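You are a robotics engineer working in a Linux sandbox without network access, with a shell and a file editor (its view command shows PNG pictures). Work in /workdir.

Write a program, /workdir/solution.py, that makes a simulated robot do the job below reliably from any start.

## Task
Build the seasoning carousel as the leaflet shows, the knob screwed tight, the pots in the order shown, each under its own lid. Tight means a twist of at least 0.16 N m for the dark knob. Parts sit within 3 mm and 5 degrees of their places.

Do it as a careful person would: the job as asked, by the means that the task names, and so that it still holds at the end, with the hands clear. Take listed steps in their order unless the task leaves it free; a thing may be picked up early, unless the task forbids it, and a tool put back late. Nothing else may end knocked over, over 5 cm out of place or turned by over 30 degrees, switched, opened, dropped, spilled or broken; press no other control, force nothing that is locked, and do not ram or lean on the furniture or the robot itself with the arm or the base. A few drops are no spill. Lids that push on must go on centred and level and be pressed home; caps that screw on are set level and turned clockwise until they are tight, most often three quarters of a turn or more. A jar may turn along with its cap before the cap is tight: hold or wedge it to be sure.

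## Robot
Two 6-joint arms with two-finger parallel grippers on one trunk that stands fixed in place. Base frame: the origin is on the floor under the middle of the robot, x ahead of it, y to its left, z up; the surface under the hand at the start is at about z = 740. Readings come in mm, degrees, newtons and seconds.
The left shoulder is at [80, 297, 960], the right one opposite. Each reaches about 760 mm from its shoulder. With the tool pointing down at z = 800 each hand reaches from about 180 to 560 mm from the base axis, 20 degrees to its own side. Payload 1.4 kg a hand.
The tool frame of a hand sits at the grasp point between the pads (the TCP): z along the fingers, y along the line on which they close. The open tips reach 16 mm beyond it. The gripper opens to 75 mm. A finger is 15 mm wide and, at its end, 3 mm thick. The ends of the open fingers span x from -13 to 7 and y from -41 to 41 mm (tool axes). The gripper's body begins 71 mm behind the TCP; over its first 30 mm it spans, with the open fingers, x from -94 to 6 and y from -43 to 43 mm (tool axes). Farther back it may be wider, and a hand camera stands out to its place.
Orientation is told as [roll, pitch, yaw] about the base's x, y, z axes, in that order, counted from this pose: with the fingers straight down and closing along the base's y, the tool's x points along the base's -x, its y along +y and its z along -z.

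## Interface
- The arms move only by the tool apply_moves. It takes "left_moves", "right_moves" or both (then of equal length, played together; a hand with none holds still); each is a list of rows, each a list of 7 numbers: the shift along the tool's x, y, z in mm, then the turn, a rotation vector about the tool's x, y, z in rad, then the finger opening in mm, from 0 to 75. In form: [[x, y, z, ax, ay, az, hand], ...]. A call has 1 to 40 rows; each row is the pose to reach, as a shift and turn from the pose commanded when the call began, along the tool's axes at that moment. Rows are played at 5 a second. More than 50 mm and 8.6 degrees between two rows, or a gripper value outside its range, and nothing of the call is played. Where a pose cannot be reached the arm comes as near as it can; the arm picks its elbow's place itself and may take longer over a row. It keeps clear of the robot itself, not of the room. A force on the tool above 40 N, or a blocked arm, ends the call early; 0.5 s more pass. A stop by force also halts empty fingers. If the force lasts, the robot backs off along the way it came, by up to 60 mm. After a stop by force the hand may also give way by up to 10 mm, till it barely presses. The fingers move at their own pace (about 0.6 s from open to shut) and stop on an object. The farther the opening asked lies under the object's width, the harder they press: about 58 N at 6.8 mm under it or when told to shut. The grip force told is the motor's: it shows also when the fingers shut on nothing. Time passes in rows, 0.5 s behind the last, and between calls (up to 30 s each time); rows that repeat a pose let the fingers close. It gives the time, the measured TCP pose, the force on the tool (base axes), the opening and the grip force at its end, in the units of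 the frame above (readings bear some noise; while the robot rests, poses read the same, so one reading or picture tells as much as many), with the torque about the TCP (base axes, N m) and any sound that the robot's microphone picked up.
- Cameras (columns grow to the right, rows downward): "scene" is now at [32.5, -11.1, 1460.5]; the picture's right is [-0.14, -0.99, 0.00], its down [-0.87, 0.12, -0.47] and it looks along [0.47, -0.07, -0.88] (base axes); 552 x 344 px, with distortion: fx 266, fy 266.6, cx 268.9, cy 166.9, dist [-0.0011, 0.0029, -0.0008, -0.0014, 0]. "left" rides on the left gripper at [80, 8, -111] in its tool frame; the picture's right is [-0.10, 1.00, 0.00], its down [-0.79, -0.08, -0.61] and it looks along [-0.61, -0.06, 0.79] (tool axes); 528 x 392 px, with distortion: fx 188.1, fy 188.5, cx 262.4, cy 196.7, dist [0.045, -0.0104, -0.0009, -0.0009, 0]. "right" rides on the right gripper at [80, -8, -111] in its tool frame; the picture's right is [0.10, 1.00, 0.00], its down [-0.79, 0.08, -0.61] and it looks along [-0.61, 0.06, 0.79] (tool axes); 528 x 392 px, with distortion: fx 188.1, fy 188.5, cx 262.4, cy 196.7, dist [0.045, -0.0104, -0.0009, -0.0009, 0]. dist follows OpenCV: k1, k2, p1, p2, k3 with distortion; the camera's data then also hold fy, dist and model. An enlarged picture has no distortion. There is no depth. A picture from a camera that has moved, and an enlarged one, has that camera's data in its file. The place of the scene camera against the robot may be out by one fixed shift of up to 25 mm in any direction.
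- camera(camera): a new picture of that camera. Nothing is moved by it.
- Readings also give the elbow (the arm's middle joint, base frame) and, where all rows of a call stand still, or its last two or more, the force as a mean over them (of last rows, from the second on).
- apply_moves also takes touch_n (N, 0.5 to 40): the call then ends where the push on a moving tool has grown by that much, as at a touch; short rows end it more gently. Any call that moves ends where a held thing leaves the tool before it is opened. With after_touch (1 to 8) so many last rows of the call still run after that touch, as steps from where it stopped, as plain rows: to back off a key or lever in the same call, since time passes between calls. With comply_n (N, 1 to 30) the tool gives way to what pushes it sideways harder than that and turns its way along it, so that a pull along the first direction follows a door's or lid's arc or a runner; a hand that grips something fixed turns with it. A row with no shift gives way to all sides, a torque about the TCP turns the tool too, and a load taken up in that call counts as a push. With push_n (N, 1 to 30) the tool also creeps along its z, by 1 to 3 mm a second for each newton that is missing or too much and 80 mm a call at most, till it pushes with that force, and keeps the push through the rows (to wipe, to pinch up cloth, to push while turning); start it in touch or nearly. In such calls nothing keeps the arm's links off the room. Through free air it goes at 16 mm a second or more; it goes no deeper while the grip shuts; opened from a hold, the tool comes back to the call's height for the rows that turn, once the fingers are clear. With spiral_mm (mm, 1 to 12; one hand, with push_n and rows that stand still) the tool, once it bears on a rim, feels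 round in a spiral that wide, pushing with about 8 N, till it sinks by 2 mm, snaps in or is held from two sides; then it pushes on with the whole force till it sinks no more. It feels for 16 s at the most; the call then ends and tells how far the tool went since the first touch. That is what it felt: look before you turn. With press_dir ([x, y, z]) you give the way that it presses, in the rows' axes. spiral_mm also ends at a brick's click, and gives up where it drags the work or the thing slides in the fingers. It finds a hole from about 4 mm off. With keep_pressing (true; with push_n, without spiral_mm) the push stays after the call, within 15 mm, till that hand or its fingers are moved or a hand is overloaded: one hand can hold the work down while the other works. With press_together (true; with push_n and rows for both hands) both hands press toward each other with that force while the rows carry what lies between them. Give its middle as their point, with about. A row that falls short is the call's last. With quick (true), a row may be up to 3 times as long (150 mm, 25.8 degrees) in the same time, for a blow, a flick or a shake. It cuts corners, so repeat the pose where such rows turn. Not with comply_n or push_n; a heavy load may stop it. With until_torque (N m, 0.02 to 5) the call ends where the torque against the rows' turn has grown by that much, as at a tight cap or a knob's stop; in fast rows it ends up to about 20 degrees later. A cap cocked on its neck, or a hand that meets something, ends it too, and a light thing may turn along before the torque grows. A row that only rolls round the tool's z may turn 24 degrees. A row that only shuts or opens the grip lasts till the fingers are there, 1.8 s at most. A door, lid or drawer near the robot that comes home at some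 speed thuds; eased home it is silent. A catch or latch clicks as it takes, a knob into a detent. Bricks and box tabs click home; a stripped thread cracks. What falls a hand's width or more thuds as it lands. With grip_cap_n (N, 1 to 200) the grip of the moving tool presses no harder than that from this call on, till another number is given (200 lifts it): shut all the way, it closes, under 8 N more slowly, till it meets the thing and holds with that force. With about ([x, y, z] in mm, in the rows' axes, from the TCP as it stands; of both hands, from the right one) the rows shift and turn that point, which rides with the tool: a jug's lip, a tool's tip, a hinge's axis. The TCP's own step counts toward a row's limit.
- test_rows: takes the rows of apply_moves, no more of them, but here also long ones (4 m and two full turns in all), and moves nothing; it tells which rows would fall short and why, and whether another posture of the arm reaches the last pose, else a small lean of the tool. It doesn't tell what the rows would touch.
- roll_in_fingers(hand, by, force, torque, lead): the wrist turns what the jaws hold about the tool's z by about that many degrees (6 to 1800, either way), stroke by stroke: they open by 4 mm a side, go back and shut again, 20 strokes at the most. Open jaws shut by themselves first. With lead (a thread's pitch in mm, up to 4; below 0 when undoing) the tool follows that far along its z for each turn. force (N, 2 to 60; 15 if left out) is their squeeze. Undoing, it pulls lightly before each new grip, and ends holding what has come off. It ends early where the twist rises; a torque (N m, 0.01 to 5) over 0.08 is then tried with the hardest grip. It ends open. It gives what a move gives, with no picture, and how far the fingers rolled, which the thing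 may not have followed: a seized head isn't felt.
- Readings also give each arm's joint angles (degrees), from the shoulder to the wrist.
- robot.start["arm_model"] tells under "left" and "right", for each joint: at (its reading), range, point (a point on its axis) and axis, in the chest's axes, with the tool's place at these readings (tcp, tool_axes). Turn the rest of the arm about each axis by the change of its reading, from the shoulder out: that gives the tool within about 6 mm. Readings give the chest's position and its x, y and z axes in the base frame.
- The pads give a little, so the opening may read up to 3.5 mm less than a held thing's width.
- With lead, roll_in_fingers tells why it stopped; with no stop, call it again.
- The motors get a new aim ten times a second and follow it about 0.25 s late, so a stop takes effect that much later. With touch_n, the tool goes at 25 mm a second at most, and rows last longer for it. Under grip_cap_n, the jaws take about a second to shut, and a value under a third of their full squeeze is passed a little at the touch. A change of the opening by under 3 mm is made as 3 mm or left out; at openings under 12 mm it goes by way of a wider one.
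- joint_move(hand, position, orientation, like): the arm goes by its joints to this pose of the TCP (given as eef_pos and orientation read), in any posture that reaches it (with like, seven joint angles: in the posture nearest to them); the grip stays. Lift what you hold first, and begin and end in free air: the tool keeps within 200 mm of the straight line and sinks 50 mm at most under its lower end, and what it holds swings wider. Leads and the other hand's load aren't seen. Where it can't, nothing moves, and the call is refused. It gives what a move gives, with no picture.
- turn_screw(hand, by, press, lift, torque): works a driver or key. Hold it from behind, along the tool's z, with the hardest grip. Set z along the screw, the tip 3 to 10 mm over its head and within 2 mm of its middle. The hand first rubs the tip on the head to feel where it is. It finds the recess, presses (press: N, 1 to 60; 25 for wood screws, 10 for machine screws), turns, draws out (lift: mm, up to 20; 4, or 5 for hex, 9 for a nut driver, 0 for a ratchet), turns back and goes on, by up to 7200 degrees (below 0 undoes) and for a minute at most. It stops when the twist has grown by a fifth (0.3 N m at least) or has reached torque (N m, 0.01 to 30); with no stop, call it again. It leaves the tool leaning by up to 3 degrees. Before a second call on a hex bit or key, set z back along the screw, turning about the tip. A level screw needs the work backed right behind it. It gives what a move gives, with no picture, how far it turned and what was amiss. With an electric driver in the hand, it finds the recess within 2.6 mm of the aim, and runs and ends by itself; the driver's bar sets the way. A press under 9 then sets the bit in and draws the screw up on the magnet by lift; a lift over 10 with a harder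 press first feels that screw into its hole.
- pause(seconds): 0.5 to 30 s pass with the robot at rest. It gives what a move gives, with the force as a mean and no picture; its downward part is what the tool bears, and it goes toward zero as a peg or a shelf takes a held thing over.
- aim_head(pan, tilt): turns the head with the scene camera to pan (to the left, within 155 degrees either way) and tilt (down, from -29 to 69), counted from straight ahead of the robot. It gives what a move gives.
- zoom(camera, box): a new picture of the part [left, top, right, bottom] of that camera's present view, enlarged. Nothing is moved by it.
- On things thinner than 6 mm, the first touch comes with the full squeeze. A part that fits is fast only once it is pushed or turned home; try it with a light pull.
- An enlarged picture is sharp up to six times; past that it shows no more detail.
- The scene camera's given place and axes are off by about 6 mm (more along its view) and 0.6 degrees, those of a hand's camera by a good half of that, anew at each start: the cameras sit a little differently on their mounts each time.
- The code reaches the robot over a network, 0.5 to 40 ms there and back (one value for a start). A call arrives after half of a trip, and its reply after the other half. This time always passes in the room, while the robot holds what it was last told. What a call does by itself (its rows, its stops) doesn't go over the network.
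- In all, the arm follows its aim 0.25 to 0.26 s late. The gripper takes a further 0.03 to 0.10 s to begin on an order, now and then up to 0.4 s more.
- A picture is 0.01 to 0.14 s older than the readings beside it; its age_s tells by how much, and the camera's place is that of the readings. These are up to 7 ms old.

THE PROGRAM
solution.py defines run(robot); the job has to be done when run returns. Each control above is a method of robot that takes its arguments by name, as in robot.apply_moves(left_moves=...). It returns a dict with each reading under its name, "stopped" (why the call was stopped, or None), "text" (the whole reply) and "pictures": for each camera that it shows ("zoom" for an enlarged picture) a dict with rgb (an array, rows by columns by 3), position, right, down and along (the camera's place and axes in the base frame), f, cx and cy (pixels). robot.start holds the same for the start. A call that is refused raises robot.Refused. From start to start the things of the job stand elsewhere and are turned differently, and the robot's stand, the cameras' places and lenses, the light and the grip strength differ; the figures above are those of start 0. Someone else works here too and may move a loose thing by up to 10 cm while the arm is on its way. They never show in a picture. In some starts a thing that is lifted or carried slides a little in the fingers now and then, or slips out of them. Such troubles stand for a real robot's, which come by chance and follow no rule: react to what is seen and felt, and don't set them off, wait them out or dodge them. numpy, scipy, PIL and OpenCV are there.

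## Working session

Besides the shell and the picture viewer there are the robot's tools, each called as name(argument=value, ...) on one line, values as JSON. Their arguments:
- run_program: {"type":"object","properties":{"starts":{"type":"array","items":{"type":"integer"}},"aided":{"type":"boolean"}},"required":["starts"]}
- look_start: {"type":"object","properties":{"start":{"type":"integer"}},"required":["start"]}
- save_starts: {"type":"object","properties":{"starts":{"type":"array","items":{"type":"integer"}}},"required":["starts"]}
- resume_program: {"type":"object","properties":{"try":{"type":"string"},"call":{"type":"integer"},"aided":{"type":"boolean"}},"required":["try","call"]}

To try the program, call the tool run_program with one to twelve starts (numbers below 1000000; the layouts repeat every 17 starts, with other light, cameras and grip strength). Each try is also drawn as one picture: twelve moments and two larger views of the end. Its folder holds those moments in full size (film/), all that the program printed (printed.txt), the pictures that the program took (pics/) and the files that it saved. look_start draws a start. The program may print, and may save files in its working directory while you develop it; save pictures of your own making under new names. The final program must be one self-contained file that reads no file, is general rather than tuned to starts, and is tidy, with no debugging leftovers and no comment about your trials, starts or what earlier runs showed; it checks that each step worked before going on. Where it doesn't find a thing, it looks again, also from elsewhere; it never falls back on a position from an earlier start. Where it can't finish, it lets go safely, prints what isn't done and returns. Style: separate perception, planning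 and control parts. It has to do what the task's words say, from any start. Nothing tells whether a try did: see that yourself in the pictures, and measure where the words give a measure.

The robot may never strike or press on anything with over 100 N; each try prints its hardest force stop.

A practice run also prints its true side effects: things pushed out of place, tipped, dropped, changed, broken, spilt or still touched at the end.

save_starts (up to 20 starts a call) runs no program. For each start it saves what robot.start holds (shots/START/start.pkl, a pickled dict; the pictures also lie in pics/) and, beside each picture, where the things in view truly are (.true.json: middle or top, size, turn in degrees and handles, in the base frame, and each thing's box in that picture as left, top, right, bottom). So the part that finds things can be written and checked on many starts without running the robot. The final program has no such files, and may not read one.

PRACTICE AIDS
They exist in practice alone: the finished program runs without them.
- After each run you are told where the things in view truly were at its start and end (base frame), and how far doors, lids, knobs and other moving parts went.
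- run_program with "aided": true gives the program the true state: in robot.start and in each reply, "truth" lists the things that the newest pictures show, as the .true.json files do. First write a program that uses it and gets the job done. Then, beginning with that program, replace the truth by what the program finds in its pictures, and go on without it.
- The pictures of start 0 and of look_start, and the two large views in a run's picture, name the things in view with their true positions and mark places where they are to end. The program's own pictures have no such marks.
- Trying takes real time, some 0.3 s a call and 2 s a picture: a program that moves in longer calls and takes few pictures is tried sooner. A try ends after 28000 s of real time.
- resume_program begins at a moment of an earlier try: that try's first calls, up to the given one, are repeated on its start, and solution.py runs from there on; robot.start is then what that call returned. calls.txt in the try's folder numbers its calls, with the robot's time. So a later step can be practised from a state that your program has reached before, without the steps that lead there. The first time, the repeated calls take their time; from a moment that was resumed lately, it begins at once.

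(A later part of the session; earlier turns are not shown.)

```bash
cd /workdir && cat src/a_geometry.py src/b_fit.py
```

```text
"""Builds the seasoning carousel: bush, cage, balls, platter, knob, pots and lids.

The parts of this file, in order:
  Geometry     rigid motions, the shapes of the parts and the hand, and the arms' kinematics
  Perception   finds the parts, reads the leaflet and learns where the hands truly are, all from edges in pictures
  Planning     chooses hands, grasps, stops and routes
  Control      moves the arms, sends the cameras where they are needed, and handles the parts
  The job      goes through the leaflet's steps, checks them, and takes up again what didn't hold

Lengths are in mm and angles in rad unless a name says otherwise; poses are 4x4 matrices.
"""
import collections
import contextlib
import functools
import itertools

import cv2
import numpy as np

# =====================================================================================
# Geometry: rigid motions and the shapes of the parts and of the hand
# =====================================================================================

DEG = np.pi / 180
UP = np.array([0.0, 0.0, 1.0])
TOOL_DOWN = np.diag([-1.0, 1.0, -1.0])
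HANDS = ("left", "right")
TABLE = 740.0


def rotation(vector):
    return cv2.Rodrigues(np.asarray(vector, float).reshape(3))[0]


def rotation_vector(matrix):
    skew = 0.5 * np.array([matrix[2, 1] - matrix[1, 2], matrix[0, 2] - matrix[2, 0],
                           matrix[1, 0] - matrix[0, 1]])
    sine, cosine = np.linalg.norm(skew), 0.5 * (np.trace(matrix) - 1)
    if cosine < -0.9:
        return cv2.Rodrigues(np.ascontiguousarray(matrix))[0].ravel()
    return skew * (np.arctan2(sine, cosine) / sine if sine > 1e-9 else 1.0)


def pose(position=(0, 0, 0), axes=None):
    result = np.eye(4)
    result[:3, 3] = position
    if axes is not None:
        u, _, vt = np.linalg.svd(axes)
        result[:3, :3] = u @ vt
    return result


def upright(position, yaw=0.0):
    return pose(position, rotation(UP * yaw))


def inverse(a):
    result = np.eye(4)
    result[:3, :3] = a[:3, :3].T
    result[:3, 3] = -a[:3, :3].T @ a[:3, 3]
    return result


def apply(a, points):
    return np.asarray(points, float) @ a[:3, :3].T + a[:3, 3]


def shifted(a, shift):
    """The pose moved by a shift along the room's axes."""
    result = a.copy()
    result[:3, 3] += shift
    return result


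def turned(a, vector, pivot):
    """The pose turned about a point by a rotation vector along the room's axes."""
    turn = rotation(vector)
    return pose(pivot + turn @ (a[:3, 3] - pivot), turn @ a[:3, :3])


def nudged(a, twist):
    """The pose changed by a small shift and turn along its own axes."""
    return a @ pose(twist[:3], rotation(twist[3:]))


def twist_between(a, b):
    step = inverse(a) @ b
    return np.r_[step[:3, 3], rotation_vector(step[:3, :3])]


def blend(a, b, share):
    return nudged(a, twist_between(a, b) * share)


def unit(vectors):
    return vectors / (np.linalg.norm(vectors, axis=-1, keepdims=True) + 1e-12)


def wrap(angle, period=2 * np.pi):
    return (angle + period / 2) % period - period / 2


def yaw_of(a):
    return np.arctan2(a[1, 0], a[0, 0])


def tilt_of(a):
    return np.arccos(np.clip(a[2, 2], -1, 1))


def read_pose(reply, hand):
    roll, pitch, yaw = np.radians(reply[f"{hand}_orientation"])
    return pose(reply[f"{hand}_eef_pos"],
                rotation([0, 0, yaw]) @ rotation([0, pitch, 0]) @ rotation([roll, 0, 0]) @ TOOL_DOWN)


def orientation_of(tool):
    m = tool[:3, :3] @ TOOL_DOWN
    return np.degrees([np.arctan2(m[2, 1], m[2, 2]), -np.arcsin(m[2, 0]), np.arctan2(m[1, 0], m[0, 0])]).tolist()


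def camera_pose(picture):
    return pose(picture["position"], np.c_[picture["right"], picture["down"], picture["along"]])


def ring(radius, count, first=0.0):
    angles = first + np.arange(count) * 2 * np.pi / count
    return radius * np.c_[np.cos(angles), np.sin(angles)]


def leaning(azimuth, lean):
    """Tool axes with level jaws and the fingers tipped from straight down toward an azimuth."""
    return rotation(UP * azimuth) @ rotation([0, -lean, 0]) @ TOOL_DOWN


class Shape:
    """A part, with its origin in the middle of its foot.

    tubes (x, y, inner radius, outer radius, bottom, top), a sphere or a slab (half length,
    half width, height) make up its volume. circles (x, y, radius, z), walls (x, y, radius,
    bottom, top) and lines (two ends) are the edges that show. It looks the same again after
    a turn by its period.
    """

    def __init__(self, tubes=(), circles=(), walls=(), lines=(), sphere=0.0, slab=None, period=None):
        def centred(rows, width):
            return np.array([(0,) * (width - len(row)) + tuple(row) for row in rows],
                            float).reshape(-1, width)
        self.tubes, self.circles, self.walls = centred(tubes, 6), centred(circles, 4), centred(walls, 5)
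        self.lines = np.array(lines, float).reshape(-1, 2, 3)
        self.sphere, self.slab, self.period = sphere, slab, period
        self.radius = max([sphere, *self.tubes[:, 3], *np.linalg.norm(self.lines[..., :2], axis=2).ravel()])
        self.height = max([2 * sphere, *self.tubes[:, 5], *self.lines[..., 2].ravel()])

    def hides(self, points, eye, slack=0.5):
        """Which points (in the part's frame) the part hides from an eye."""
        x, y, inner, outer, bottom, top = self.tubes.T[:, :, None]
        ray = eye - points
        rise = np.where(np.abs(ray[:, 2]) < 1e-6, 1e-6, ray[:, 2])
        a, b = (bottom + slack - points[:, 2]) / rise, (top - slack - points[:, 2]) / rise
        enter, leave = np.clip(np.minimum(a, b), 0, 1), np.clip(np.maximum(a, b), 0, 1)
        px, py, dx, dy = points[:, 0] - x, points[:, 1] - y, ray[:, 0], ray[:, 1]
        nearest = np.clip(-(px * dx + py * dy) / (dx * dx + dy * dy + 1e-9), enter, leave)
        least, first, last = (np.hypot(px + dx * t, py + dy * t) for t in (nearest, enter, leave))
        hit = (leave > enter) & (least < outer - slack) & (np.maximum(first, last) > inner + slack * (inner > 0))
        return hit.any(axis=0)

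    def outline(self, eye, step):
        """Points and directions of the edges that show from an eye, about a step apart."""
        points, directions = [], []
        if self.sphere:
            middle = UP * self.sphere
            distance = max(np.linalg.norm(eye - middle), 1.5 * self.sphere)
            toward = unit(eye - middle)
            side = unit(np.cross(toward, [0.3, 1.0, 0.1]))
            plane = np.array([side, np.cross(toward, side)])
            around = ring(1, int(np.clip(2 * np.pi * self.sphere / step, 14, 48)))
            sine = self.sphere / distance
            return (middle + self.sphere * (toward * sine + np.sqrt(1 - sine ** 2) * around @ plane),
                    around[:, ::-1] * [-1, 1] @ plane)
        for x, y, radius, z in self.circles:
            around = ring(1, int(np.clip(2 * np.pi * radius / step, 8, 72)))
            points.append(np.c_[around * radius + (x, y), np.full(len(around), z)])
            directions.append(np.c_[-around[:, 1], around[:, 0], np.zeros(len(around))])
        for x, y, radius, bottom, top in self.walls:
            distance = np.hypot(eye[0] - x, eye[1] - y)
            if distance < 1.1 * radius:
                continue
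            heights = np.linspace(bottom, top, int(np.clip((top - bottom) / step, 2, 20)) + 2)[1:-1]
            for side in (-1, 1):
                angle = np.arctan2(eye[1] - y, eye[0] - x) + side * np.arccos(radius / distance)
                foot = (x + radius * np.cos(angle), y + radius * np.sin(angle), 0)
                points.append(foot + heights[:, None] * UP)
                directions.append(np.tile(UP * side, (len(heights), 1)))
        for start, end in self.lines:
            count = int(np.clip(np.linalg.norm(end - start) / step, 1, 30))
            points.append(start + (np.arange(count)[:, None] + 0.5) / count * (end - start))
            directions.append(np.tile(unit(end - start), (count, 1)))
        points, directions = np.vstack(points), np.vstack(directions)
        shows = ~self.hides(points, eye)
        return points[shows], directions[shows]

    def distance(self, points):
        """How far points (in the part's frame) are outside the part; below zero inside it."""
        if self.sphere:
            return np.linalg.norm(points - UP * self.sphere, axis=-1) - self.sphere
        if self.slab:
            beyond = np.abs(points) - self.slab
            return np.linalg.norm(np.maximum(beyond, 0), axis=-1) + np.minimum(beyond.max(axis=-1), 0)
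        result = np.inf
        for x, y, inner, outer, bottom, top in self.tubes:
            radius = np.hypot(points[..., 0] - x, points[..., 1] - y)
            across = np.maximum(radius - outer, inner - radius) if inner > 15 else radius - outer
            along = np.maximum(points[..., 2] - top, bottom - points[..., 2])
            outside = np.hypot(np.maximum(across, 0), np.maximum(along, 0))
            result = np.minimum(result, outside + np.minimum(np.maximum(across, along), 0))
        return result

    def top(self, points, reach):
        """The part's greatest height within reach of each of some points on its foot plane."""
        result = np.full(len(points), -np.inf)
        if self.sphere:
            result[np.hypot(points[:, 0], points[:, 1]) < self.sphere + reach] = self.height
        if self.slab:
            result[(np.abs(points[:, :2]) < np.add(self.slab[:2], reach)).all(axis=1)] = self.slab[2]
        for x, y, inner, outer, _, top in self.tubes:
            radius = np.hypot(points[:, 0] - x, points[:, 1] - y)
            result = np.where((radius < outer + reach) & (radius >= inner - reach), np.maximum(result, top), result)
        return result


HOLES = ring(58.0, 8)
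POCKETS = ring(66.0, 4, np.pi / 4)
DIMPLES = np.array([(x, y) for x in (-23, 23) for y in (-63, -21, 21, 63)], float)
TRAY_CORNERS = np.array([(45, 85, 8), (-45, 85, 8), (-45, -85, 8), (45, -85, 8)], float)
SHAPES = {
    "tray": Shape(slab=tuple(TRAY_CORNERS[0]), lines=list(zip(TRAY_CORNERS, np.roll(TRAY_CORNERS, 1, axis=0))),
                  circles=[(x, y, 8.3, 8) for x, y in DIMPLES], period=np.pi),
    "base": Shape(tubes=[(0, 85, 0, 12), (79, 85, 0, 17), (0, 6, 0, 69), (0, 4, 0, 85)],
                  circles=[(85, 0), (84.3, 17), (79, 16.7), (50, 12), (66, 12)],
                  walls=[(85, 0, 16), (6, 14, 68)]),
    "bush": Shape(tubes=[(0, 16, 0, 5), (6.3, 10, 0, 52)],
                  circles=[(16, 0), (16, 5), (8.8, 53), (6.1, 53)], walls=[(10, 5, 51)]),
    "cage": Shape(tubes=[(0, 46, 0, 7), (0, 75, 0, 6), (70, 75, 0, 7), (10.35, 16, 0, 23)],
                  circles=[(75, 0), (75, 7), (16, 23), (10.2, 23)] + [(x, y, 10.4, 5.6) for x, y in HOLES],
                  walls=[(16, 7, 23)], period=np.pi / 4),
    "ball": Shape(tubes=[(0, 8.5, 3, 17)], sphere=10.0),
    "platter": Shape(tubes=[(0, 105, 0, 6), (102, 105, 0, 9), (10.4, 21, 0, 32)]
                     + [(x, y, 24.4, 27, 0, 12.3) for x, y in POCKETS],
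                     circles=[(104.3, 0.3), (105, 9), (102, 9), (21, 32), (10.2, 32), (20.8, 6)]
                     + [(x, y, r, z) for x, y in POCKETS for r, z in ((24.65, 10.8), (26.35, 12.4), (27.1, 6))],
                     walls=[(21, 6, 32)], period=np.pi / 2),
    "knob": Shape(tubes=[(0, 14.5, 0, 30), (0, 10, 0, 34)],
                  circles=[(14.5, 0), (14.5, 30), (9, 34)], walls=[(14.5, 0, 30)]),
    "pot": Shape(tubes=[(0, 22.4, 0, 4), (20.1, 22.4, 0, 42)],
                 circles=[(22.4, 0), (22.4, 42), (20.1, 42)], walls=[(22.4, 0, 42)]),
    "carousel": Shape(tubes=[(0, 105, 0, 41), (0, 90, 0, 101)]),
    "lid": Shape(tubes=[(0, 18.5, 0, 8), (0, 24, 7, 9), (0, 15, 7, 13), (0, 7.4, 0, 27.5)],
                 circles=[(17, 0.3), (24, 8.3), (6.5, 27.7)], walls=[(18.5, 2, 7), (7.4, 16, 26)]),
}

FALLEN = {"bush": 97.3 * DEG, "knob": 90 * DEG, "pot": 90 * DEG, "lid": 132 * DEG}  # their tilts when fallen over


def lying(shape, spot, heading, tilt):
    """The pose of a part that lies with its middle over a spot of the table and its top tilted toward a heading."""
    axes = rotation(UP * heading) @ rotation([0, tilt, 0])
    lift = (shape.tubes[:, 3:4] * np.sin(tilt) - shape.tubes[:, 4:] * np.cos(tilt)).max(initial=0)
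    return pose(spot + UP * lift - axes[:, 2] * (1, 1, 0) * shape.height / 2, axes)


PAD_MIDDLE = np.array([0.0, 0.0, 9.0])
CAMERA_SIDE = {"left": 8.0, "right": -8.0}
# One finger, as (x, distance from its pad, z) along the tool's axes: its corners, and the edges that its camera sees.
FINGER = np.array([(7, 0, 16), (7, 3, 16), (-7, 0, 16), (-7, 3, 16), (7, 8, -11), (-29, 0, -11), (-29, 7, -11),
                   (-50, 0, -32), (-50, 15, -32), (7, 25, -50), (7, 0, -62), (7, 27, -62), (-50, 0, -62),
                   (-50, 27, -62)], float)
FINGER_EDGES = np.array([[(6.8, 2.8, 15.7), (6.8, 7.6, -11.4)], [(6.8, 7.6, -11.4), (6.8, 17.4, -35)],
                         [(6.8, 0.9, 15.7), (6.8, 1.6, 15.7)], [(6.8, 1.6, 15.7), (6.8, 2.4, 15.7)],
                         [(6.8, 0, 15.7), (-5.5, -0.1, 14.8)], [(-12, 0.1, 8.8), (-38, 1.3, -22.3)]])
FINGER_HEEL = np.array([(x, y, z) for x, z in ((-50, -32), (-94, -53), (-94, -62), (-50, -62))
                        for y in (0, 27)], float)


def box_corners(xs, ys, zs):
    return np.array(list(itertools.product(xs, ys, zs)), float)


def hand_pieces(hand, opening):
    """Convex pieces of the hand, each as its corners along the tool's axes; the camera comes last."""
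    pieces = [piece * [1, side, 1] + [0, side * opening / 2, 0]
              for side in (-1, 1) for piece in (FINGER, FINGER_HEEL)]
    pieces.append(box_corners((-94, 6), (-46, 46), (-60, -85)))
    pieces.append(np.array([(x - 44, y, z) for x, y in ring(33, 8) for z in (-85, -170)]))
    side = CAMERA_SIDE[hand]
    pieces.append(box_corners((-15, 78), (side - 8, side + 8), (-114, -124)))
    pieces.append(np.array([(x, side + y, z) for x, z in ((87, -102), (103, -119), (89, -133), (73, -117))
                            for y in (-17, 17)], float))
    return pieces


def spins(axis, angles):
    """Rotation matrices about one axis, for an array of angles."""
    cross = np.cross(np.eye(3), axis)
    angles = np.asarray(angles)[..., None, None]
    return np.eye(3) + np.sin(angles) * cross + (1 - np.cos(angles)) * (cross @ cross)


def angle_about(axis, start, end):
    """The angle about an axis that takes one direction to another."""
    return np.arctan2(np.cross(start, end) @ axis, (start * end).sum(axis=-1) - (start @ axis) * (end @ axis))


class Kinematics:
    """An arm with a yaw joint, three parallel pitch joints, a wrist yaw and a roll.

    Joint angles and poses may come in arrays of any shape.
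    """

    LEAST_BEND = 12 * DEG

    def __init__(self, model, chest):
        self.used = [k for k, axis in enumerate(model["axis"]) if np.any(axis)]
        self.rest = np.radians(model["at"])[self.used]
        self.limits = np.radians(model["range"])[self.used]
        self.points = apply(chest, np.array(model["point"])[self.used])
< truncated lines 327-373 >
...about(axes[5], axes[4], spins(axes[4], -swing) @ turn @ axes[4])
        span = wrist - spins(axes[1], pitch) @ (self.wrist - self.points[3]) - self.points[1]
        a, b = np.linalg.norm(self.upper_arm), np.linalg.norm(self.forearm)
        bend = np.arccos(np.clip(((span * span).sum(axis=-1) - a * a - b * b) / (2 * a * b), -1, 1))
        elbow = self.straight + bend - self.rest[2]
        shoulder = angle_about(axes[1], self.upper_arm + spins(axes[1], elbow) @ self.forearm, span)
        return self.rest + np.stack([yaw, shoulder, elbow, wrap(pitch - shoulder - elbow), swing, roll], axis=-1)

    def read(self, reply, hand):
        """The joint angles that best agree with both their own readings and that of the tool's pose."""
        joints, told = np.radians(reply[f"{hand}_joint angles"])[self.used], read_pose(reply, hand)
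        tool = self.forward(joints)
        misfit = np.r_[told[:3, 3] - tool[:3, 3], rotation_vector(told[:3, :3] @ tool[:3, :3].T), np.zeros(6)]
        noise = np.r_[[0.28] * 3, [0.05 * DEG] * 9]
        effect = np.vstack([self.jacobian(joints), np.eye(6)])
        return joints + np.linalg.lstsq(effect / noise[:, None], misfit / noise, rcond=None)[0]

    def bend(self, joints):
        return joints[..., 2] - self.straight

    def slack(self, joints):
        """How far the nearest joint is from its end; the elbow gains little reach as it comes straight."""
        room = np.minimum(joints - self.limits[:, 0], self.limits[:, 1] - joints).min(axis=-1)
        return np.minimum(room, 0.65 * (self.bend(joints) - self.LEAST_BEND))


# =====================================================================================
# Perception: pictures, edge fitting, finding the parts and reading the leaflet
# =====================================================================================

class Body:
    """Something with a pose, given against a parent or the room, and how loosely that is known."""

    def __init__(self, local, parent=None, name="", kind=None, colour=None):
        self.local, self.parent, self.name, self.kind, self.colour = local, parent, name, kind, colour
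        self.shape = SHAPES.get(kind)

    @property
    def pose(self):
        return self.local if self.parent is None else self.parent.pose @ self.local

    @property
    def position(self):
        return self.pose[:3, 3]

    @property
    def fallen(self):
        return self.kind in FALLEN and tilt_of(self.pose) > 60 * DEG

    @property
    def perched(self):
        """Whether a loose part rests on something else than the bare table."""
        resting = lying(self.shape, UP * TABLE, 0.0, FALLEN[self.kind] if self.fallen else 0.0)
        return not self.shape.sphere and abs(self.position[2] - resting[2, 3]) > 0.1

    def lineage(self):
        return [self] + (self.parent.lineage() if self.parent else [])

    def attach(self, parent):
        self.local = self.pose if parent is None else inverse(parent.pose) @ self.pose
        self.parent = parent

    def summit(self, points, reach):
        """The body's greatest height within reach of the plumb lines through some points."""
        place, shape = self.pose, self.shape
        if shape.sphere:
            place = pose(apply(place, UP * shape.sphere) - UP * shape.sphere)
        if tilt_of(place) < 25 * DEG:
            local = apply(inverse(upright(place[:3, 3], yaw_of(place))), points)
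            return place[2, 3] + shape.top(local, reach) + np.minimum(local[:, :2] @ place[2, :2], 0.5 * shape.radius)
        middle, size = apply(place, UP * shape.height / 2), np.hypot(shape.radius, shape.height / 2)
        return np.where(np.linalg.norm(points[:, :2] - middle[:2], axis=1) < size + reach, middle[2] + size, -np.inf)


class View:
    """A picture, the body of the camera that took it, and the pixels that the robot covers."""

    def __init__(self, picture, camera):
        self.camera = camera
        self.image = picture["rgb"].astype(np.float32)
        self.height, self.width = self.image.shape[:2]
        self.focal = np.array([picture["f"], picture.get("fy", picture["f"])], float)
        self.centre = np.array([picture["cx"], picture["cy"]], float)
        self.distortion = picture.get("dist")
        self.covered = np.zeros((self.height, self.width), np.uint8)
        if "blank" in picture:
            self.covered = cv2.dilate(picture["blank"].astype(np.uint8), np.ones((9, 9), np.uint8))
        self._edges = None

    def project(self, points):
        """Pixels of points given along the camera's axes."""
        xy = points[..., :2] / np.maximum(points[..., 2:], 5.0)
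        if self.distortion is not None:
            k1, k2, p1, p2 = self.distortion[:4]
            x, y = np.clip(xy[..., 0], -4, 4), np.clip(xy[..., 1], -4, 4)
            r2 = np.minimum(x * x + y * y, 4.0)
            gain = 1 + k1 * r2 + k2 * r2 * r2
            xy = np.stack([x * gain + 2 * p1 * x * y + p2 * (r2 + 2 * x * x),
                           y * gain + p1 * (r2 + 2 * y * y) + 2 * p2 * x * y], axis=-1)
        return xy * self.focal + self.centre

    def pixels(self, points):
        """Pixels of points given in the room."""
        return self.project(apply(inverse(self.camera.pose), points))

    def mm_per_pixel(self, point):
        return max(apply(inverse(self.camera.pose), point)[2], 20.0) / self.focal[0]

    def shows(self, pixels, margin=4):
        inside = ((pixels >= margin) & (pixels < (self.width - 1 - margin, self.height - 1 - margin))).all(axis=-1)
        column, row = np.moveaxis(np.where(inside[..., None], pixels + 0.5, 0).astype(int), -1, 0)
        return inside & (self.covered[row, column] == 0)

    def cover(self, corners, margin):
        """Marks the pixels of a convex piece of the robot, grown by a margin in mm."""
        local = apply(inverse(self.camera.pose), corners)
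        if local[:, 2].max() < 10:
            return
        hull = cv2.convexHull(np.clip(self.project(local), -4000, 4000).astype(np.int32))
        grow = margin * self.focal[0] / max(np.median(local[:, 2]), 60.0)
        cv2.fillConvexPoly(self.covered, hull, 1)
        cv2.polylines(self.covered, [hull], True, 1, int(2 * grow) + 3)

    def sample(self, image, pixels):
        flat = pixels.reshape(-1, pixels.shape[-2], 2).astype(np.float32)
        values = [cv2.remap(image, flat[k:k + 30000], None, cv2.INTER_LINEAR, borderMode=cv2.BORDER_REPLICATE)
                  for k in range(0, len(flat), 30000)]
        return np.concatenate(values).reshape(pixels.shape[:-1] + image.shape[2:])

    def match_edges(self, pixels, normals, reach):
        """Offset along each normal to the likeliest edge within reach, and that edge's contrast."""
        across = np.arange(-reach - 2, reach + 3)[None, :, None] * normals[:, None, :]
        tangents = normals[:, ::-1] * [-1, 1]
        profile = np.mean([self.sample(self.image, (pixels + k * tangents)[:, None, :] + across)
                           for k in (-2, -1, 0, 1, 2)], axis=0)
        slope = np.linalg.norm(profile[:, 2:] - profile[:, :-2], axis=2)
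        contrast = slope[:, 1:-1] / (profile[:, 2:-2].mean(axis=2) + 15)
        peak = (slope[:, 1:-1] >= slope[:, :-2]) & (slope[:, 1:-1] > slope[:, 2:])
        offsets = np.arange(-reach, reach + 1)
        best = (np.minimum(contrast, 0.5) * peak * np.exp(-(offsets / reach) ** 2)).argmax(axis=1)
        index = np.arange(len(pixels))
        before, at, after = (slope[index, best + k] for k in range(3))
        fine = np.clip(0.5 * (before - after) / (before - 2 * at + after - 1e-6), -0.5, 0.5)
        return offsets[best] + fine, contrast[index, best] * peak[index, best]

    def edge_field(self):
        """Per pixel: how edge-like it is, and its edge's normal as a doubled angle."""
        if self._edges is None:
            smooth = np.log(cv2.GaussianBlur(self.image, (0, 0), 1.1) + 12)
            gx, gy = cv2.Sobel(smooth, -1, 1, 0) / 8, cv2.Sobel(smooth, -1, 0, 1) / 8
            xx, yy, xy = (gx * gx).sum(axis=2), (gy * gy).sum(axis=2), (gx * gy).sum(axis=2)
            power = xx + yy
            gain = 1 / (power + 0.035 ** 2)
            field = np.dstack([(xx - yy) * gain, 2 * xy * gain]) * (self.covered == 0)[..., None]
            self._edges = cv2.GaussianBlur(field.astype(np.float32), (0, 0), 0.8)
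        return self._edges


def visible_outline(view, body, others, spacing=5.0):
    """Points and directions (in the room) of a body's edges that the view should show."""
    place, eye = body.pose, view.camera.position
    middle = apply(place, UP * body.shape.height / 2)
    scale = view.mm_per_pixel(middle)
    reach = 1.6 * max(body.shape.radius, body.shape.height) / scale
    pixel = view.pixels(middle)
    if (pixel < -reach).any() or (pixel > np.array([view.width, view.height]) + reach).any():
        return np.zeros((0, 3)), np.zeros((0, 3))
    points, directions = body.shape.outline(apply(inverse(place), eye), spacing * scale)
    points, directions = apply(place, points), directions @ place[:3, :3].T
    keep = view.shows(view.pixels(points)) & ((points - eye) @ view.camera.pose[:3, 2] > 20)
    sight = unit(middle - eye)
    for other in others:
        if other is body or not keep.any():
            continue
        offset = other.position - eye
        along = offset @ sight
        room = body.shape.radius + other.shape.radius + body.shape.height / 2 + other.shape.height
        if along < np.linalg.norm(middle - eye) + room and np.linalg.norm(offset - along * sight) < room:
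            back = inverse(other.pose)
            keep &= ~other.shape.hides(apply(back, points), apply(back, eye))
    return points[keep], directions[keep]


class Fit:
    """Adjusts the poses of loose bodies till the edges of shapes lie on those in the pictures.

    loose maps each adjustable body to the spread of its pose: six standard deviations
    along its own axes, or a covariance. A body carries its children along.
    """

    def __init__(self, views, bodies, loose, occluders=None, reaches=(6, 4, 3, 2, 2)):
        self.views, self.loose = views, list(loose)
        self.roots = [np.diag(s) if np.ndim(s) == 1 else np.linalg.cholesky(s + 1e-12 * np.eye(6))
                      for s in (np.asarray(loose[body], float) for body in self.loose)]
        self.start = [body.local.copy() for body in self.loose]
        self.state = np.zeros(6 * len(self.loose))
        self.covariance = np.eye(len(self.state))
        self.support, self.samples = {}, {}
        for reach in reaches:
            self._step(views, bodies, bodies if occluders is None else occluders, reach)

    def _rows(self, view, body, occluders, reach):
        points, directions = visible_outline(view, body, occluders)
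        if len(points) < 4:
            return None
        pixels = view.pixels(points)
        normals = unit(view.pixels(points + 0.1 * directions) - pixels)[:, ::-1] * [1, -1]
        offsets, contrast = view.match_edges(pixels, normals, reach)
        pull = np.stack([((view.pixels(points + 0.1 * axis) - pixels) * normals).sum(axis=1) / 0.1
                         for axis in np.eye(3)], axis=1)
        jacobian = np.zeros((len(points), len(self.state)))
        for k, mover in enumerate(self.loose):
            sign = (mover in body.lineage()) - (mover in view.camera.lineage())
            if sign:
                place = mover.pose
                twist = np.c_[pull @ place[:3, :3], np.cross(points - place[:3, 3], pull) @ place[:3, :3]]
                jacobian[:, 6 * k:6 * k + 6] = sign * twist @ self.roots[k]
        noise = np.hypot(0.9, 0.4 * np.linalg.norm(pull, axis=1))
        return jacobian, offsets, np.clip((contrast - 0.05) / 0.12, 0, 1), noise

    def _step(self, views, bodies, occluders, reach):
        found = [(body, rows) for view in views for body in bodies
                 for rows in [self._rows(view, body, occluders, reach)] if rows]
        self.support, self.samples = {}, {}
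        if not found:
            return
        jacobian, offsets, trust, noise = (np.concatenate(column) for column in zip(*(rows for _, rows in found)))
        change, weights = np.zeros(len(self.state)), trust / noise ** 2
        for _ in range(4):
            information = jacobian.T @ (jacobian * weights[:, None]) + np.eye(len(self.state))
            change = np.linalg.solve(information, jacobian.T @ (weights * offsets) - self.state)
            misfit = offsets - jacobian @ change
            weights = trust / noise ** 2 / (1 + (misfit / (0.25 * reach + 0.3 * noise)) ** 2) ** 2
        self.state += change
        self.covariance = np.linalg.inv(information)
        for k, body in enumerate(self.loose):
            body.local = nudged(self.start[k], self.roots[k] @ self.state[6 * k:6 * k + 6])
        agrees = (np.abs(misfit) < noise) * trust
        at = 0
        for body, rows in found:
            count = len(rows[1])
            self.samples[body] = self.samples.get(body, 0) + count
            self.support[body] = self.support.get(body, 0) + agrees[at:at + count].sum()
            at += count

    def agreement(self, *bodies):
        """The share of the bodies' edge points (all, if none is named) that lie on edges."""
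        bodies = bodies or list(self.samples)
        total = sum(self.samples.get(body, 0) for body in bodies)
        return sum(self.support.get(body, 0) for body in bodies) / max(total, 12)

    def votes(self, *bodies):
        """How many more of the bodies' edge points lie on edges than off them."""
        return sum(2 * self.support.get(body, 0) - self.samples.get(body, 0) for body in bodies)

    def spread(self, body):
        """The covariance of a loose body's pose along its own axes."""
        k = self.loose.index(body)
        return self.roots[k] @ self.covariance[6 * k:6 * k + 6, 6 * k:6 * k + 6] @ self.roots[k].T

    def surprise(self, body):
        """By how many standard deviations a loose body was moved."""
        k = self.loose.index(body)
        return np.linalg.norm(self.state[6 * k:6 * k + 6])

    def undo(self):
        for body, start in zip(self.loose, self.start):
            body.local = start


def edge_scores(view, points, directions, motions):
    """How well edge points fit the picture after each of some rigid motions (n x 4 x 4, in the room)."""
    seen = inverse(view.camera.pose) @ motions
    moved = np.einsum("nij,kj->nki", seen[:, :3, :3], points) + seen[:, None, :3, 3]
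    pixels = view.project(moved)
    tangents = unit(view.project(moved + 0.1 * np.einsum("nij,kj->nki", seen[:, :3, :3], directions)) - pixels)
    field = view.sample(view.edge_field(), pixels)
    tx, ty = tangents[..., 0], tangents[..., 1]
    along = field[..., 0] * (ty * ty - tx * tx) - field[..., 1] * 2 * tx * ty
    shows = view.shows(pixels, 1)
    return (np.maximum(along, -0.1) * shows).sum(axis=1) / np.maximum(shows.sum(axis=1), 0.6 * len(points))
```

```bash
cd /workdir && cat src/c_find.py
```

```text
def stitch(tiles):
    """One picture from enlarged pictures of a camera that hasn't moved."""
    focal = tiles[0]["f"]
    spans = np.array([[(-t["cx"], -t["cy"]), (t["rgb"].shape[1] - t["cx"], t["rgb"].shape[0] - t["cy"])]
                      for t in tiles]) * np.array([focal / t["f"] for t in tiles])[:, None, None]
    corner = np.floor(spans[:, 0].min(axis=0))
    size = tuple((spans[:, 1].max(axis=0) - corner).astype(int))
    total, weight = np.zeros(size[::-1] + (3,), np.float32), np.zeros(size[::-1], np.float32)
    for tile in tiles:
        scale = focal / tile["f"]
        warp = np.array([[scale, 0, -corner[0] - scale * tile["cx"]], [0, scale, -corner[1] - scale * tile["cy"]]])
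        rows, columns = (np.minimum(np.arange(n), np.arange(n)[::-1]) + 0.5 for n in tile["rgb"].shape[:2])
        share = cv2.warpAffine(np.outer(rows, columns).astype(np.float32), warp, size)
        total += share[..., None] * cv2.warpAffine(tile["rgb"].astype(np.float32), warp, size, flags=cv2.INTER_CUBIC,
                                                   borderMode=cv2.BORDER_REPLICATE)
        weight += share
    return {"rgb": np.clip(total / np.maximum(weight, 1e-6)[..., None], 0, 255), "f": focal, "cx": -corner[0],
            "cy": -corner[1], "blank": weight <= 0}


class Finder:
    """Looks for parts in a view, among the edges that the known things don't explain."""

    AREA = ((170, 835), (-720, 720))

    def __init__(self, view, known):
        self.view, self.palette, self.known = view, Palette(view), []
        self.field = view.edge_field().copy()
        for body in known:
            self.explain(body)

    def explain(self, body):
        self.known.append(body)
        points, _ = visible_outline(self.view, body, self.known, 1.0)
        if body.shape.radius < 30 and len(points):
            hull = cv2.convexHull(self.view.pixels(points).astype(np.int32))
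            cv2.fillConvexPoly(self.field, hull, (0, 0))
        for column, row in np.round(self.view.pixels(points)).astype(int).tolist():
            cv2.circle(self.field, (column, row), 3, (0, 0), -1)

    def rest_height(self, spots, shape):
        """The height at which a small part would lie at these spots of the table."""
        height = np.full(len(spots), TABLE)
        for body in self.known if shape.radius < 30 else ():
            if body.shape.radius > 30:
                local = apply(inverse(body.pose), spots)
                height = np.maximum(height, body.position[2] + body.shape.top(local, 0.3 * shape.radius))
        return height

    def proposals(self, shape, postures, count):
        """The likeliest poses for a shape that lies in one of some postures, best first."""
        view, eye = self.view, self.view.camera.position
        step, cell = (1.5, 36.0) if shape.radius < 30 else (4.5, 72.0)
        field = self.field if shape.radius < 30 else cv2.GaussianBlur(self.field, (0, 0), 3) * 2
        spots = np.stack(np.meshgrid(*(np.arange(*span, step) for span in self.AREA), [TABLE]), -1).reshape(-1, 3)
        size = int(2.2 * shape.radius / view.mm_per_pixel(spots.mean(axis=0))) | 1
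        busy = cv2.blur(np.linalg.norm(self.field, axis=2), (size, size))
        pixels = view.pixels(spots + UP * (shape.height / 2 + 5))
        spots, pixels = spots[view.shows(pixels)], pixels[view.shows(pixels)].astype(int)
        spots = spots[busy[pixels[:, 1], pixels[:, 0]] > 3.0 / size]
        spots[:, 2] = self.rest_height(spots, shape)
        cells = np.floor(spots[:, :2] / cell) @ (1, 1000)
        found = []
        for members in (spots[cells == label] for label in np.unique(cells)):
            middle = members.mean(axis=0)
            anchors = view.pixels(members + UP * shape.height / 2) - view.pixels(middle + UP * shape.height / 2)
            for posture in postures:
                place = shifted(posture, middle)
                points, directions = shape.outline(apply(inverse(place), eye), max(shape.radius / 5, 3.0))
                pixels = view.pixels(apply(place, points))
                tx, ty = unit(view.pixels(apply(place, points + 0.1 * directions)) - pixels).T
                seen = view.sample(field, anchors[:, None] + pixels)
                scores = np.maximum(seen[..., 0] * (ty * ty - tx * tx) - seen[..., 1] * 2 * tx * ty, -0.1).mean(axis=1)
                found.append((scores.max(), shifted(posture, members[scores.argmax()])))
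        best = []
        for score, place in sorted(found, key=lambda entry: -entry[0]):
            if len(best) < count and all(np.linalg.norm(place[:2, 3] - other[:2, 3]) > shape.radius
                                         for _, other in best):
                best.append((score, place))
        return best

    def refine(self, trial, reaches):
        """Fits a part to the view, and tells how well; a large or perched one may have one side up on something."""
        def agreement():
            return Fit([self.view], [trial], {trial: resting_spread(trial, 1.5, 0.1)}, self.known, reaches).agreement()
        level, place = agreement(), trial.local
        if level < 0.75 and (trial.perched or trial.shape.radius > 30):
            trial.local = shifted(place, UP)
            search_lean(self.view, trial, [*self.known, trial])
            askew = [agreement() for _ in range(3)][-1]
            if askew > level + 0.15:
                return askew
            trial.local = place
        return level

    def candidates(self, kind, tilt, count, upset):
        """Likely parts of one kind that lie at a tilt, each with its score."""
        shape = SHAPES[kind]
        headings = np.arange(0, 360, 12) * DEG if tilt else np.arange(0, shape.period or DEG, 7.5 * DEG)
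        postures = [lying(shape, 0.0, heading, tilt) if tilt else upright((0, 0, 0), heading) for heading in headings]
        for score, place in self.proposals(shape, postures, count + (40 if tilt else 10) * (shape.radius < 30)):
            trial = Body(place, kind=kind)
            if shape.radius > 30:
                if score >= 0.5:
                    if upset and kind in ("cage", "platter"):
                        self.refine(trial, (9, 6, 4, 3, 2, 2))
                    yield score, trial
            elif score >= (0.25 if tilt else 0.3) and (not shape.sphere or centre_on_glint(self.view, trial) >= GLINT):
                agreement = self.refine(trial, (3, 2, 2))
                look = self.palette.look(trial, self.known)
                note("candidate", kind, round(tilt / DEG), trial.position, "%.2f %.2f" % (score, agreement), look and "%s %s %.2f %.2f" % (look.suits(kind), look.colour, look.coloured, look.brightness), level=2) if agreement > 0.45 and look and look.suits(kind) else 0  # dbg
                if agreement >= (1.15 - score if tilt else 0.55) and look and look.suits(kind):
                    trial.colour = look.colour
                    if tilt and self.palette.end_for_end(trial):
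                        trial.local = turned(trial.local, np.pi * UP, apply(trial.local, UP * shape.height / 2))
                    yield score + agreement, trial

    def find(self, wanted, upset):
        """Places as many as can be found of some parts of one kind, and returns these; upset ones may lean or lie."""
        kind = wanted[0].kind
        candidates = list(self.candidates(kind, 0.0, len(wanted), upset))
        if upset and kind in FALLEN and sum(score > 1.4 for score, _ in candidates) < len(wanted):
            candidates += self.candidates(kind, FALLEN[kind], len(wanted), upset)
        found = []
        for _, trial in sorted(candidates, key=lambda entry: -entry[0]):
            for body in wanted:
                if body not in found and body.colour in (None, trial.colour):
                    body.parent, body.local = None, trial.local
                    found.append(body)
                    self.explain(body)
                    break
        return found


GLINT = 1.22  # a steel ball's glint outshines the ball by more than this


def centre_on_glint(view, ball):
    """Slides a ball under the glint of the light overhead; tells how much that outshines the ball round it."""
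    middle = apply(ball.pose, UP * ball.shape.sphere)
    glint = middle + ball.shape.sphere * unit(UP + unit(view.camera.position - middle))
    steps = np.arange(-7, 7.1, 0.5)
    shifts = np.stack(np.meshgrid(steps, steps, [0.0]), -1)[:, :, 0]
    spots = glint + shifts[:, :, None] + np.vstack([(0, 0), ring(4.5, 16)]) @ view.camera.pose[:3, :2].T
    brightness = view.sample(view.image, view.pixels(spots)).sum(axis=-1) + 10
    shine = cv2.GaussianBlur(brightness[..., 0], (0, 0), 2) / np.percentile(brightness[..., 1:], 70, axis=-1)
    shine = cv2.GaussianBlur(shine, (0, 0), 2)
    ball.local = shifted(ball.local, shifts.reshape(-1, 3)[shine.argmax()])
    return shine.max()


def resting_spread(body, sideways, turn=0.05):
    """The covariance, along its own axes, of a loose thing: it can slide and turn, and lean if it is perched."""
    own, give = np.kron(np.eye(2), body.pose[:3, :3].T), 3.0 * body.perched
    lean = give / body.shape.radius
    return own @ np.diag(np.square([max(sideways, give)] * 2 + [give, lean, lean, turn])) @ own.T


def grip_spread(part, scale):
    """The covariance of a held part's pose: it can slide and swing between the pads."""
    pads = apply(inverse(part.local), PAD_MIDDLE)
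    lever = np.block([[np.eye(3), np.cross(np.eye(3), pads)], [np.zeros((3, 3)), np.eye(3)]])
    own = lever @ np.kron(np.eye(2), part.local[:3, :3].T)
    swing = 0.0 if part.shape.sphere else DEG
    spread = own @ np.diag(np.square([2, 0.4, 2, 0.6 * swing, 2.5 * swing, 0.6 * swing])) @ own.T
    spread[5, 5] += (2 * swing) ** 2
    return spread * scale ** 2


def support_spreads(seat):
    """The things under a seat, and how far they may be from where they are thought to be."""
    return {body: [0.3, 0.3, 0.2, 0.1 * DEG, 0.1 * DEG, 2 * DEG * (body.kind in ("cage", "platter"))]
            for body in seat.lineage()[1:]}


HUES = {"red": 5.0, "yellow": 47.0, "green": 137.0, "blue": 218.0}


class Look:
    """The colours within a part's outline: hue in degrees, saturation, and brightness against the table."""

    def __init__(self, pixels):
        hue, saturation, brightness = pixels.T
        saturation = saturation * (brightness > 0.12)
        strongest = hue[np.argsort(-saturation)[:len(hue) // 8 + 1]]
        mean = np.angle(np.exp(1j * strongest * DEG).mean()) / DEG
        self.colour = min(HUES, key=lambda name: abs(wrap(HUES[name] - mean, 360)))
        self.coloured = (saturation > 0.4).mean()
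        self.brightness = np.median(brightness)

    def suits(self, kind):
        return {"pot": self.brightness > 0.35 and self.coloured > 0.02,
                "lid": self.brightness > 0.35 and self.coloured > 0.5,
                "bush": self.brightness > 0.3 and self.coloured > 0.4 and self.colour == "yellow",
                "knob": self.brightness < 0.55,
                "ball": self.coloured < 0.45}[kind]


class Palette:
    """A view's colours, with the light's cast taken out by way of the table's known tint."""

    def __init__(self, view):
        self.view = view
        spots = np.stack(np.meshgrid(np.arange(250, 800, 15), np.arange(-450, 450, 15), [TABLE]), -1)
        pixels = view.pixels(spots.reshape(-1, 3))
        table = np.median(view.sample(view.image, pixels[view.shows(pixels)]), axis=0)
        balanced = (view.image + 3) / (table + 3) * np.array([0.86, 1.0, 0.86], np.float32)
        self.hsv = cv2.cvtColor(balanced, cv2.COLOR_RGB2HSV)

    def look(self, body, others):
        points, _ = visible_outline(self.view, body, others, 2.0)
        inside = np.zeros(self.hsv.shape[:2], np.uint8)
        if len(points) > 2:
            cv2.fillConvexPoly(inside, cv2.convexHull(np.round(self.view.pixels(points)).astype(np.int32)), 1)
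        inside = cv2.erode(inside, np.ones((3, 3), np.uint8)) > 0
        return Look(self.hsv[inside]) if inside.any() else None

    def end_for_end(self, part):
        """Whether a lying pot or knob points the other way than is thought, by the colour of the end that shows.

        A pot is grey inside and tinted at its foot, and the knob has a brass disc on its top.
        """
        shape, eye = part.shape, apply(inverse(part.pose), self.view.camera.position)
        facing = unit(eye - UP * shape.height / 2)[2]
        end = np.c_[ring(0.35 * shape.radius, 12), np.full(12, shape.height * (facing > 0))]
        pixels = self.view.pixels(apply(part.pose, end))
        _, saturation, brightness = np.median(self.view.sample(self.hsv, pixels), axis=0)
        top = saturation < 0.18 if part.kind == "pot" else saturation > 0.45 and brightness > 0.35
        note("end", part.kind, "%.2f %.2f %.2f" % (facing, saturation, brightness))  # dbg
        return part.kind in ("pot", "knob") and abs(facing) > 0.12 and top != (facing > 0)

    def mask(self, colour):
        hue, saturation, brightness = np.moveaxis(self.hsv, -1, 0)
        near = np.abs(wrap(hue - HUES[colour], 360)) < (20 if colour == "red" else 35)
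        return (near & (saturation > 0.35) & (brightness > 0.12)).astype(np.uint8)

    def blobs(self, colour):
        """Middles (as complex numbers, with up in the picture upward) and radii of the patches of one colour."""
        mask = cv2.morphologyEx(self.mask(colour), cv2.MORPH_CLOSE, np.ones((3, 3), np.uint8))
        _, _, stats, middles = cv2.connectedComponentsWithStats(mask)
        return [(complex(x, -y), np.sqrt(area / np.pi)) for (x, y), area in zip(middles[1:], stats[1:, 4]) if area > 40]


def read_leaflet(view):
    """The direction from the spindle to each colour's pot, as the leaflet's view from above shows it.

    There the red, green and blue pots are three corners of a square, and yellow takes the fourth.
    They stand on a round gold platter with bare paper about it.
    """
    palette, names = Palette(view), ("red", "green", "blue")
    gold = palette.mask("yellow").astype(np.float32)

    def gold_share(middle, a, b):
        around = middle + ring(1, 48) @ (a, b)
        return view.sample(gold, np.c_[around.real, -around.imag]).mean()
    best, order = 0.3, None
    for trio in itertools.product(*map(palette.blobs, names)):
        spots, radii = (np.array(column) for column in zip(*trio))
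        for corner in range(3):
            a, b = spots[corner - 1] - spots[corner], spots[corner - 2] - spots[corner]
            side, middle = (abs(a) + abs(b)) / 2 + 1e-6, spots[corner] + (a + b) / 2
            misfit = min(abs(a - 1j * b), abs(a + 1j * b)) / side + np.abs(radii / side - 0.26).max()
            if misfit < best and gold_share(middle, a, b) > 0.75 and gold_share(middle, 1.3 * a, 1.3 * b) < 0.15:
                rays = np.append(spots, spots[corner] + a + b) - middle
                best, order = misfit, dict(zip(names + ("yellow",), np.angle(rays) - np.pi / 2))
    return order


SEAT_HEIGHTS = {"bush": 12.0, "cage": 17.0, "ball": -5.0, "platter": 32.0, "knob": 66.8, "pot": 6.0, "lid": 35.6}
THREAD = 7.7  # how far over its seat the knob rests before it is screwed down


def seat_on(parent, kind, spot=(0.0, 0.0)):
    return Body(upright((*spot, SEAT_HEIGHTS[kind] + THREAD * (kind == "knob"))), parent, kind=kind)


class World:
    """What is known of the things on the table, in a frame whose floor is the table's top.

    Its ground is the outline of all the places where things were seen to lie.
    """

    def __init__(self):
        def part(kind, name=None, colour=None):
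            return Body(None, name=name or kind, kind=kind, colour=colour)
        self.platter, self.base, self.cage, self.tray = map(part, ("platter", "base", "cage", "tray"))
        self.pots = {colour: part("pot", f"{colour} pot", colour) for colour in HUES}
        self.lids = {colour: part("lid", f"{colour} lid", colour) for colour in HUES}
        self.bush, self.knob = part("bush"), part("knob")
        self.balls = [part("ball", f"ball {k + 1}") for k in range(len(HOLES))]
        self.all = [self.platter, self.base, self.cage, self.tray, *self.pots.values(), *self.lids.values(),
                    self.bush, self.knob, *self.balls]
        self.clear()

    def clear(self):
        self.ground = np.zeros((0, 1, 2), np.float32)
        for body in self.all:
            body.parent = body.local = None

    @property
    def things(self):
        return [body for body in self.all if body.local is not None]

    @property
    def missing(self):
        return [body for body in self.all if body.local is None]

    @property
    def loose(self):
        return [body for body in self.things if body.parent is None and body is not self.base]

    def stack(self, body):
        """A body and all that rides on it."""
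        return [other for other in self.things if body in other.lineage()]

    def forget(self, body):
        for other in self.stack(body):
            other.parent = other.local = None

    def free_play(self, body):
        """The spread of the cage or the platter that a body is or rides on: these spin freely on the bush."""
        return {other: [0, 0, 0, 0, 0, 2 * DEG] for other in body.lineage()
                if other.parent is self.base and other.kind in ("cage", "platter")}

    def settle(self, view, camera_spread, sideways, reaches):
        """Sets a camera and the things that can move right by a view."""
        loose = {body: resting_spread(body, sideways, 0.08) for body in self.things if body.parent is None}
        for body in (self.cage, self.platter):
            loose.update(self.free_play(body))
        return Fit([view], self.things, {view.camera: camera_spread, **loose}, reaches=reaches)

    def find_missing(self, view, camera_spread, sideways=1.0, upset=True):
        """Looks for the missing things, the large ones first, as these set the camera right."""
        finder = Finder(view, self.things)
        for kind, group in itertools.groupby(self.missing, key=lambda body: body.kind):
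            if finder.find(list(group), upset) and SHAPES[kind].radius > 30:
                self.settle(view, camera_spread, sideways, (9, 6, 4, 3, 2))
                finder = Finder(view, self.things)
        self.settle(view, camera_spread, sideways, (3, 2, 2))
        places = np.array([body.position[None, :2] for body in self.things], np.float32).reshape(-1, 1, 2)
        self.ground = cv2.convexHull(np.vstack([self.ground, places])) if len(places) else self.ground

    def count_balls(self, view):
        """Takes those of the cage's holes as filled that show a ball's glint."""
        spare = [ball for ball in self.balls if ball.parent is self.cage or ball.local is None]
        for ball in spare:
            self.forget(ball)
        for hole in HOLES:
            note("hole %.2f" % centre_on_glint(view, seat_on(self.cage, "ball", hole)), level=2)  # dbg
            if spare and centre_on_glint(view, seat_on(self.cage, "ball", hole)) > GLINT:
                ball = spare.pop(0)
                ball.parent, ball.local = self.cage, seat_on(self.cage, "ball", hole).local

    def track_base(self, view):
        """Finds how far the base has slid, and the cage and the platter have spun on it."""
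        def agreement():
            for body in (self.cage, self.platter):
                if body.parent is self.base:
                    search_spin([view], body, self.things)
            loose = {self.base: resting_spread(self.base, 1.5)}
            return Fit([view], self.stack(self.base), loose, self.things, (3, 2)).agreement()
        if agreement() <= 0.7:
            places = {body: body.local for body in self.stack(self.base)}
            search_shift([view], self.base, self.things)
            note("base searched", self.base.position)  # dbg
            if agreement() < 0.6:
                for body, local in places.items():
                    body.local = local

    def verify(self, view, camera_spread, seated):
        """Forgets the loose things, and those of some seated ones, that a view of the whole table doesn't bear out."""
        self.track_base(view)
        fit, palette = self.settle(view, camera_spread, 1.0, (12, 8, 5, 3, 2)), Palette(view)
        gone = [body for body in self.loose if fit.samples.get(body, 0) >= 10 and fit.agreement(body) < 0.45]
        note("loose", *["%s %.2f" % (body.name, fit.agreement(body)) for body in self.loose if fit.agreement(body) < 0.65])  # dbg
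        for body in seated:
            if body.parent and body.kind != "ball":
                home, loose = body.local, {body: [0.7, 0.7, 0.7, DEG, DEG, DEG]}
                fitted = functools.partial(Fit, [view], [body, body.parent], loose, self.things, (3, 2, 2))
                fit = fit_with_search(fitted, self.things, body)
                look = body.shape.radius < 30 and palette.look(body, self.things)
                note("verify", body.name, fit.samples.get(body), "%.2f" % fit.agreement(body), "tilt %.1f" % (tilt_of(body.pose) / DEG), look and "%s %s %.2f %.2f" % (look.suits(body.kind), look.colour, look.coloured, look.brightness))  # dbg
                if fit.agreement(body) < 0.45 or look and not look.suits(body.kind):
                    gone.append(body)
                elif tilt_of(body.pose) > 5 * DEG:
                    body.attach(None)
                else:
                    body.local = home
        for body in gone:
            self.forget(body)
        if self.cage.parent is self.base and self.platter in self.things and not self.platter.perched:
            self.count_balls(view)
```

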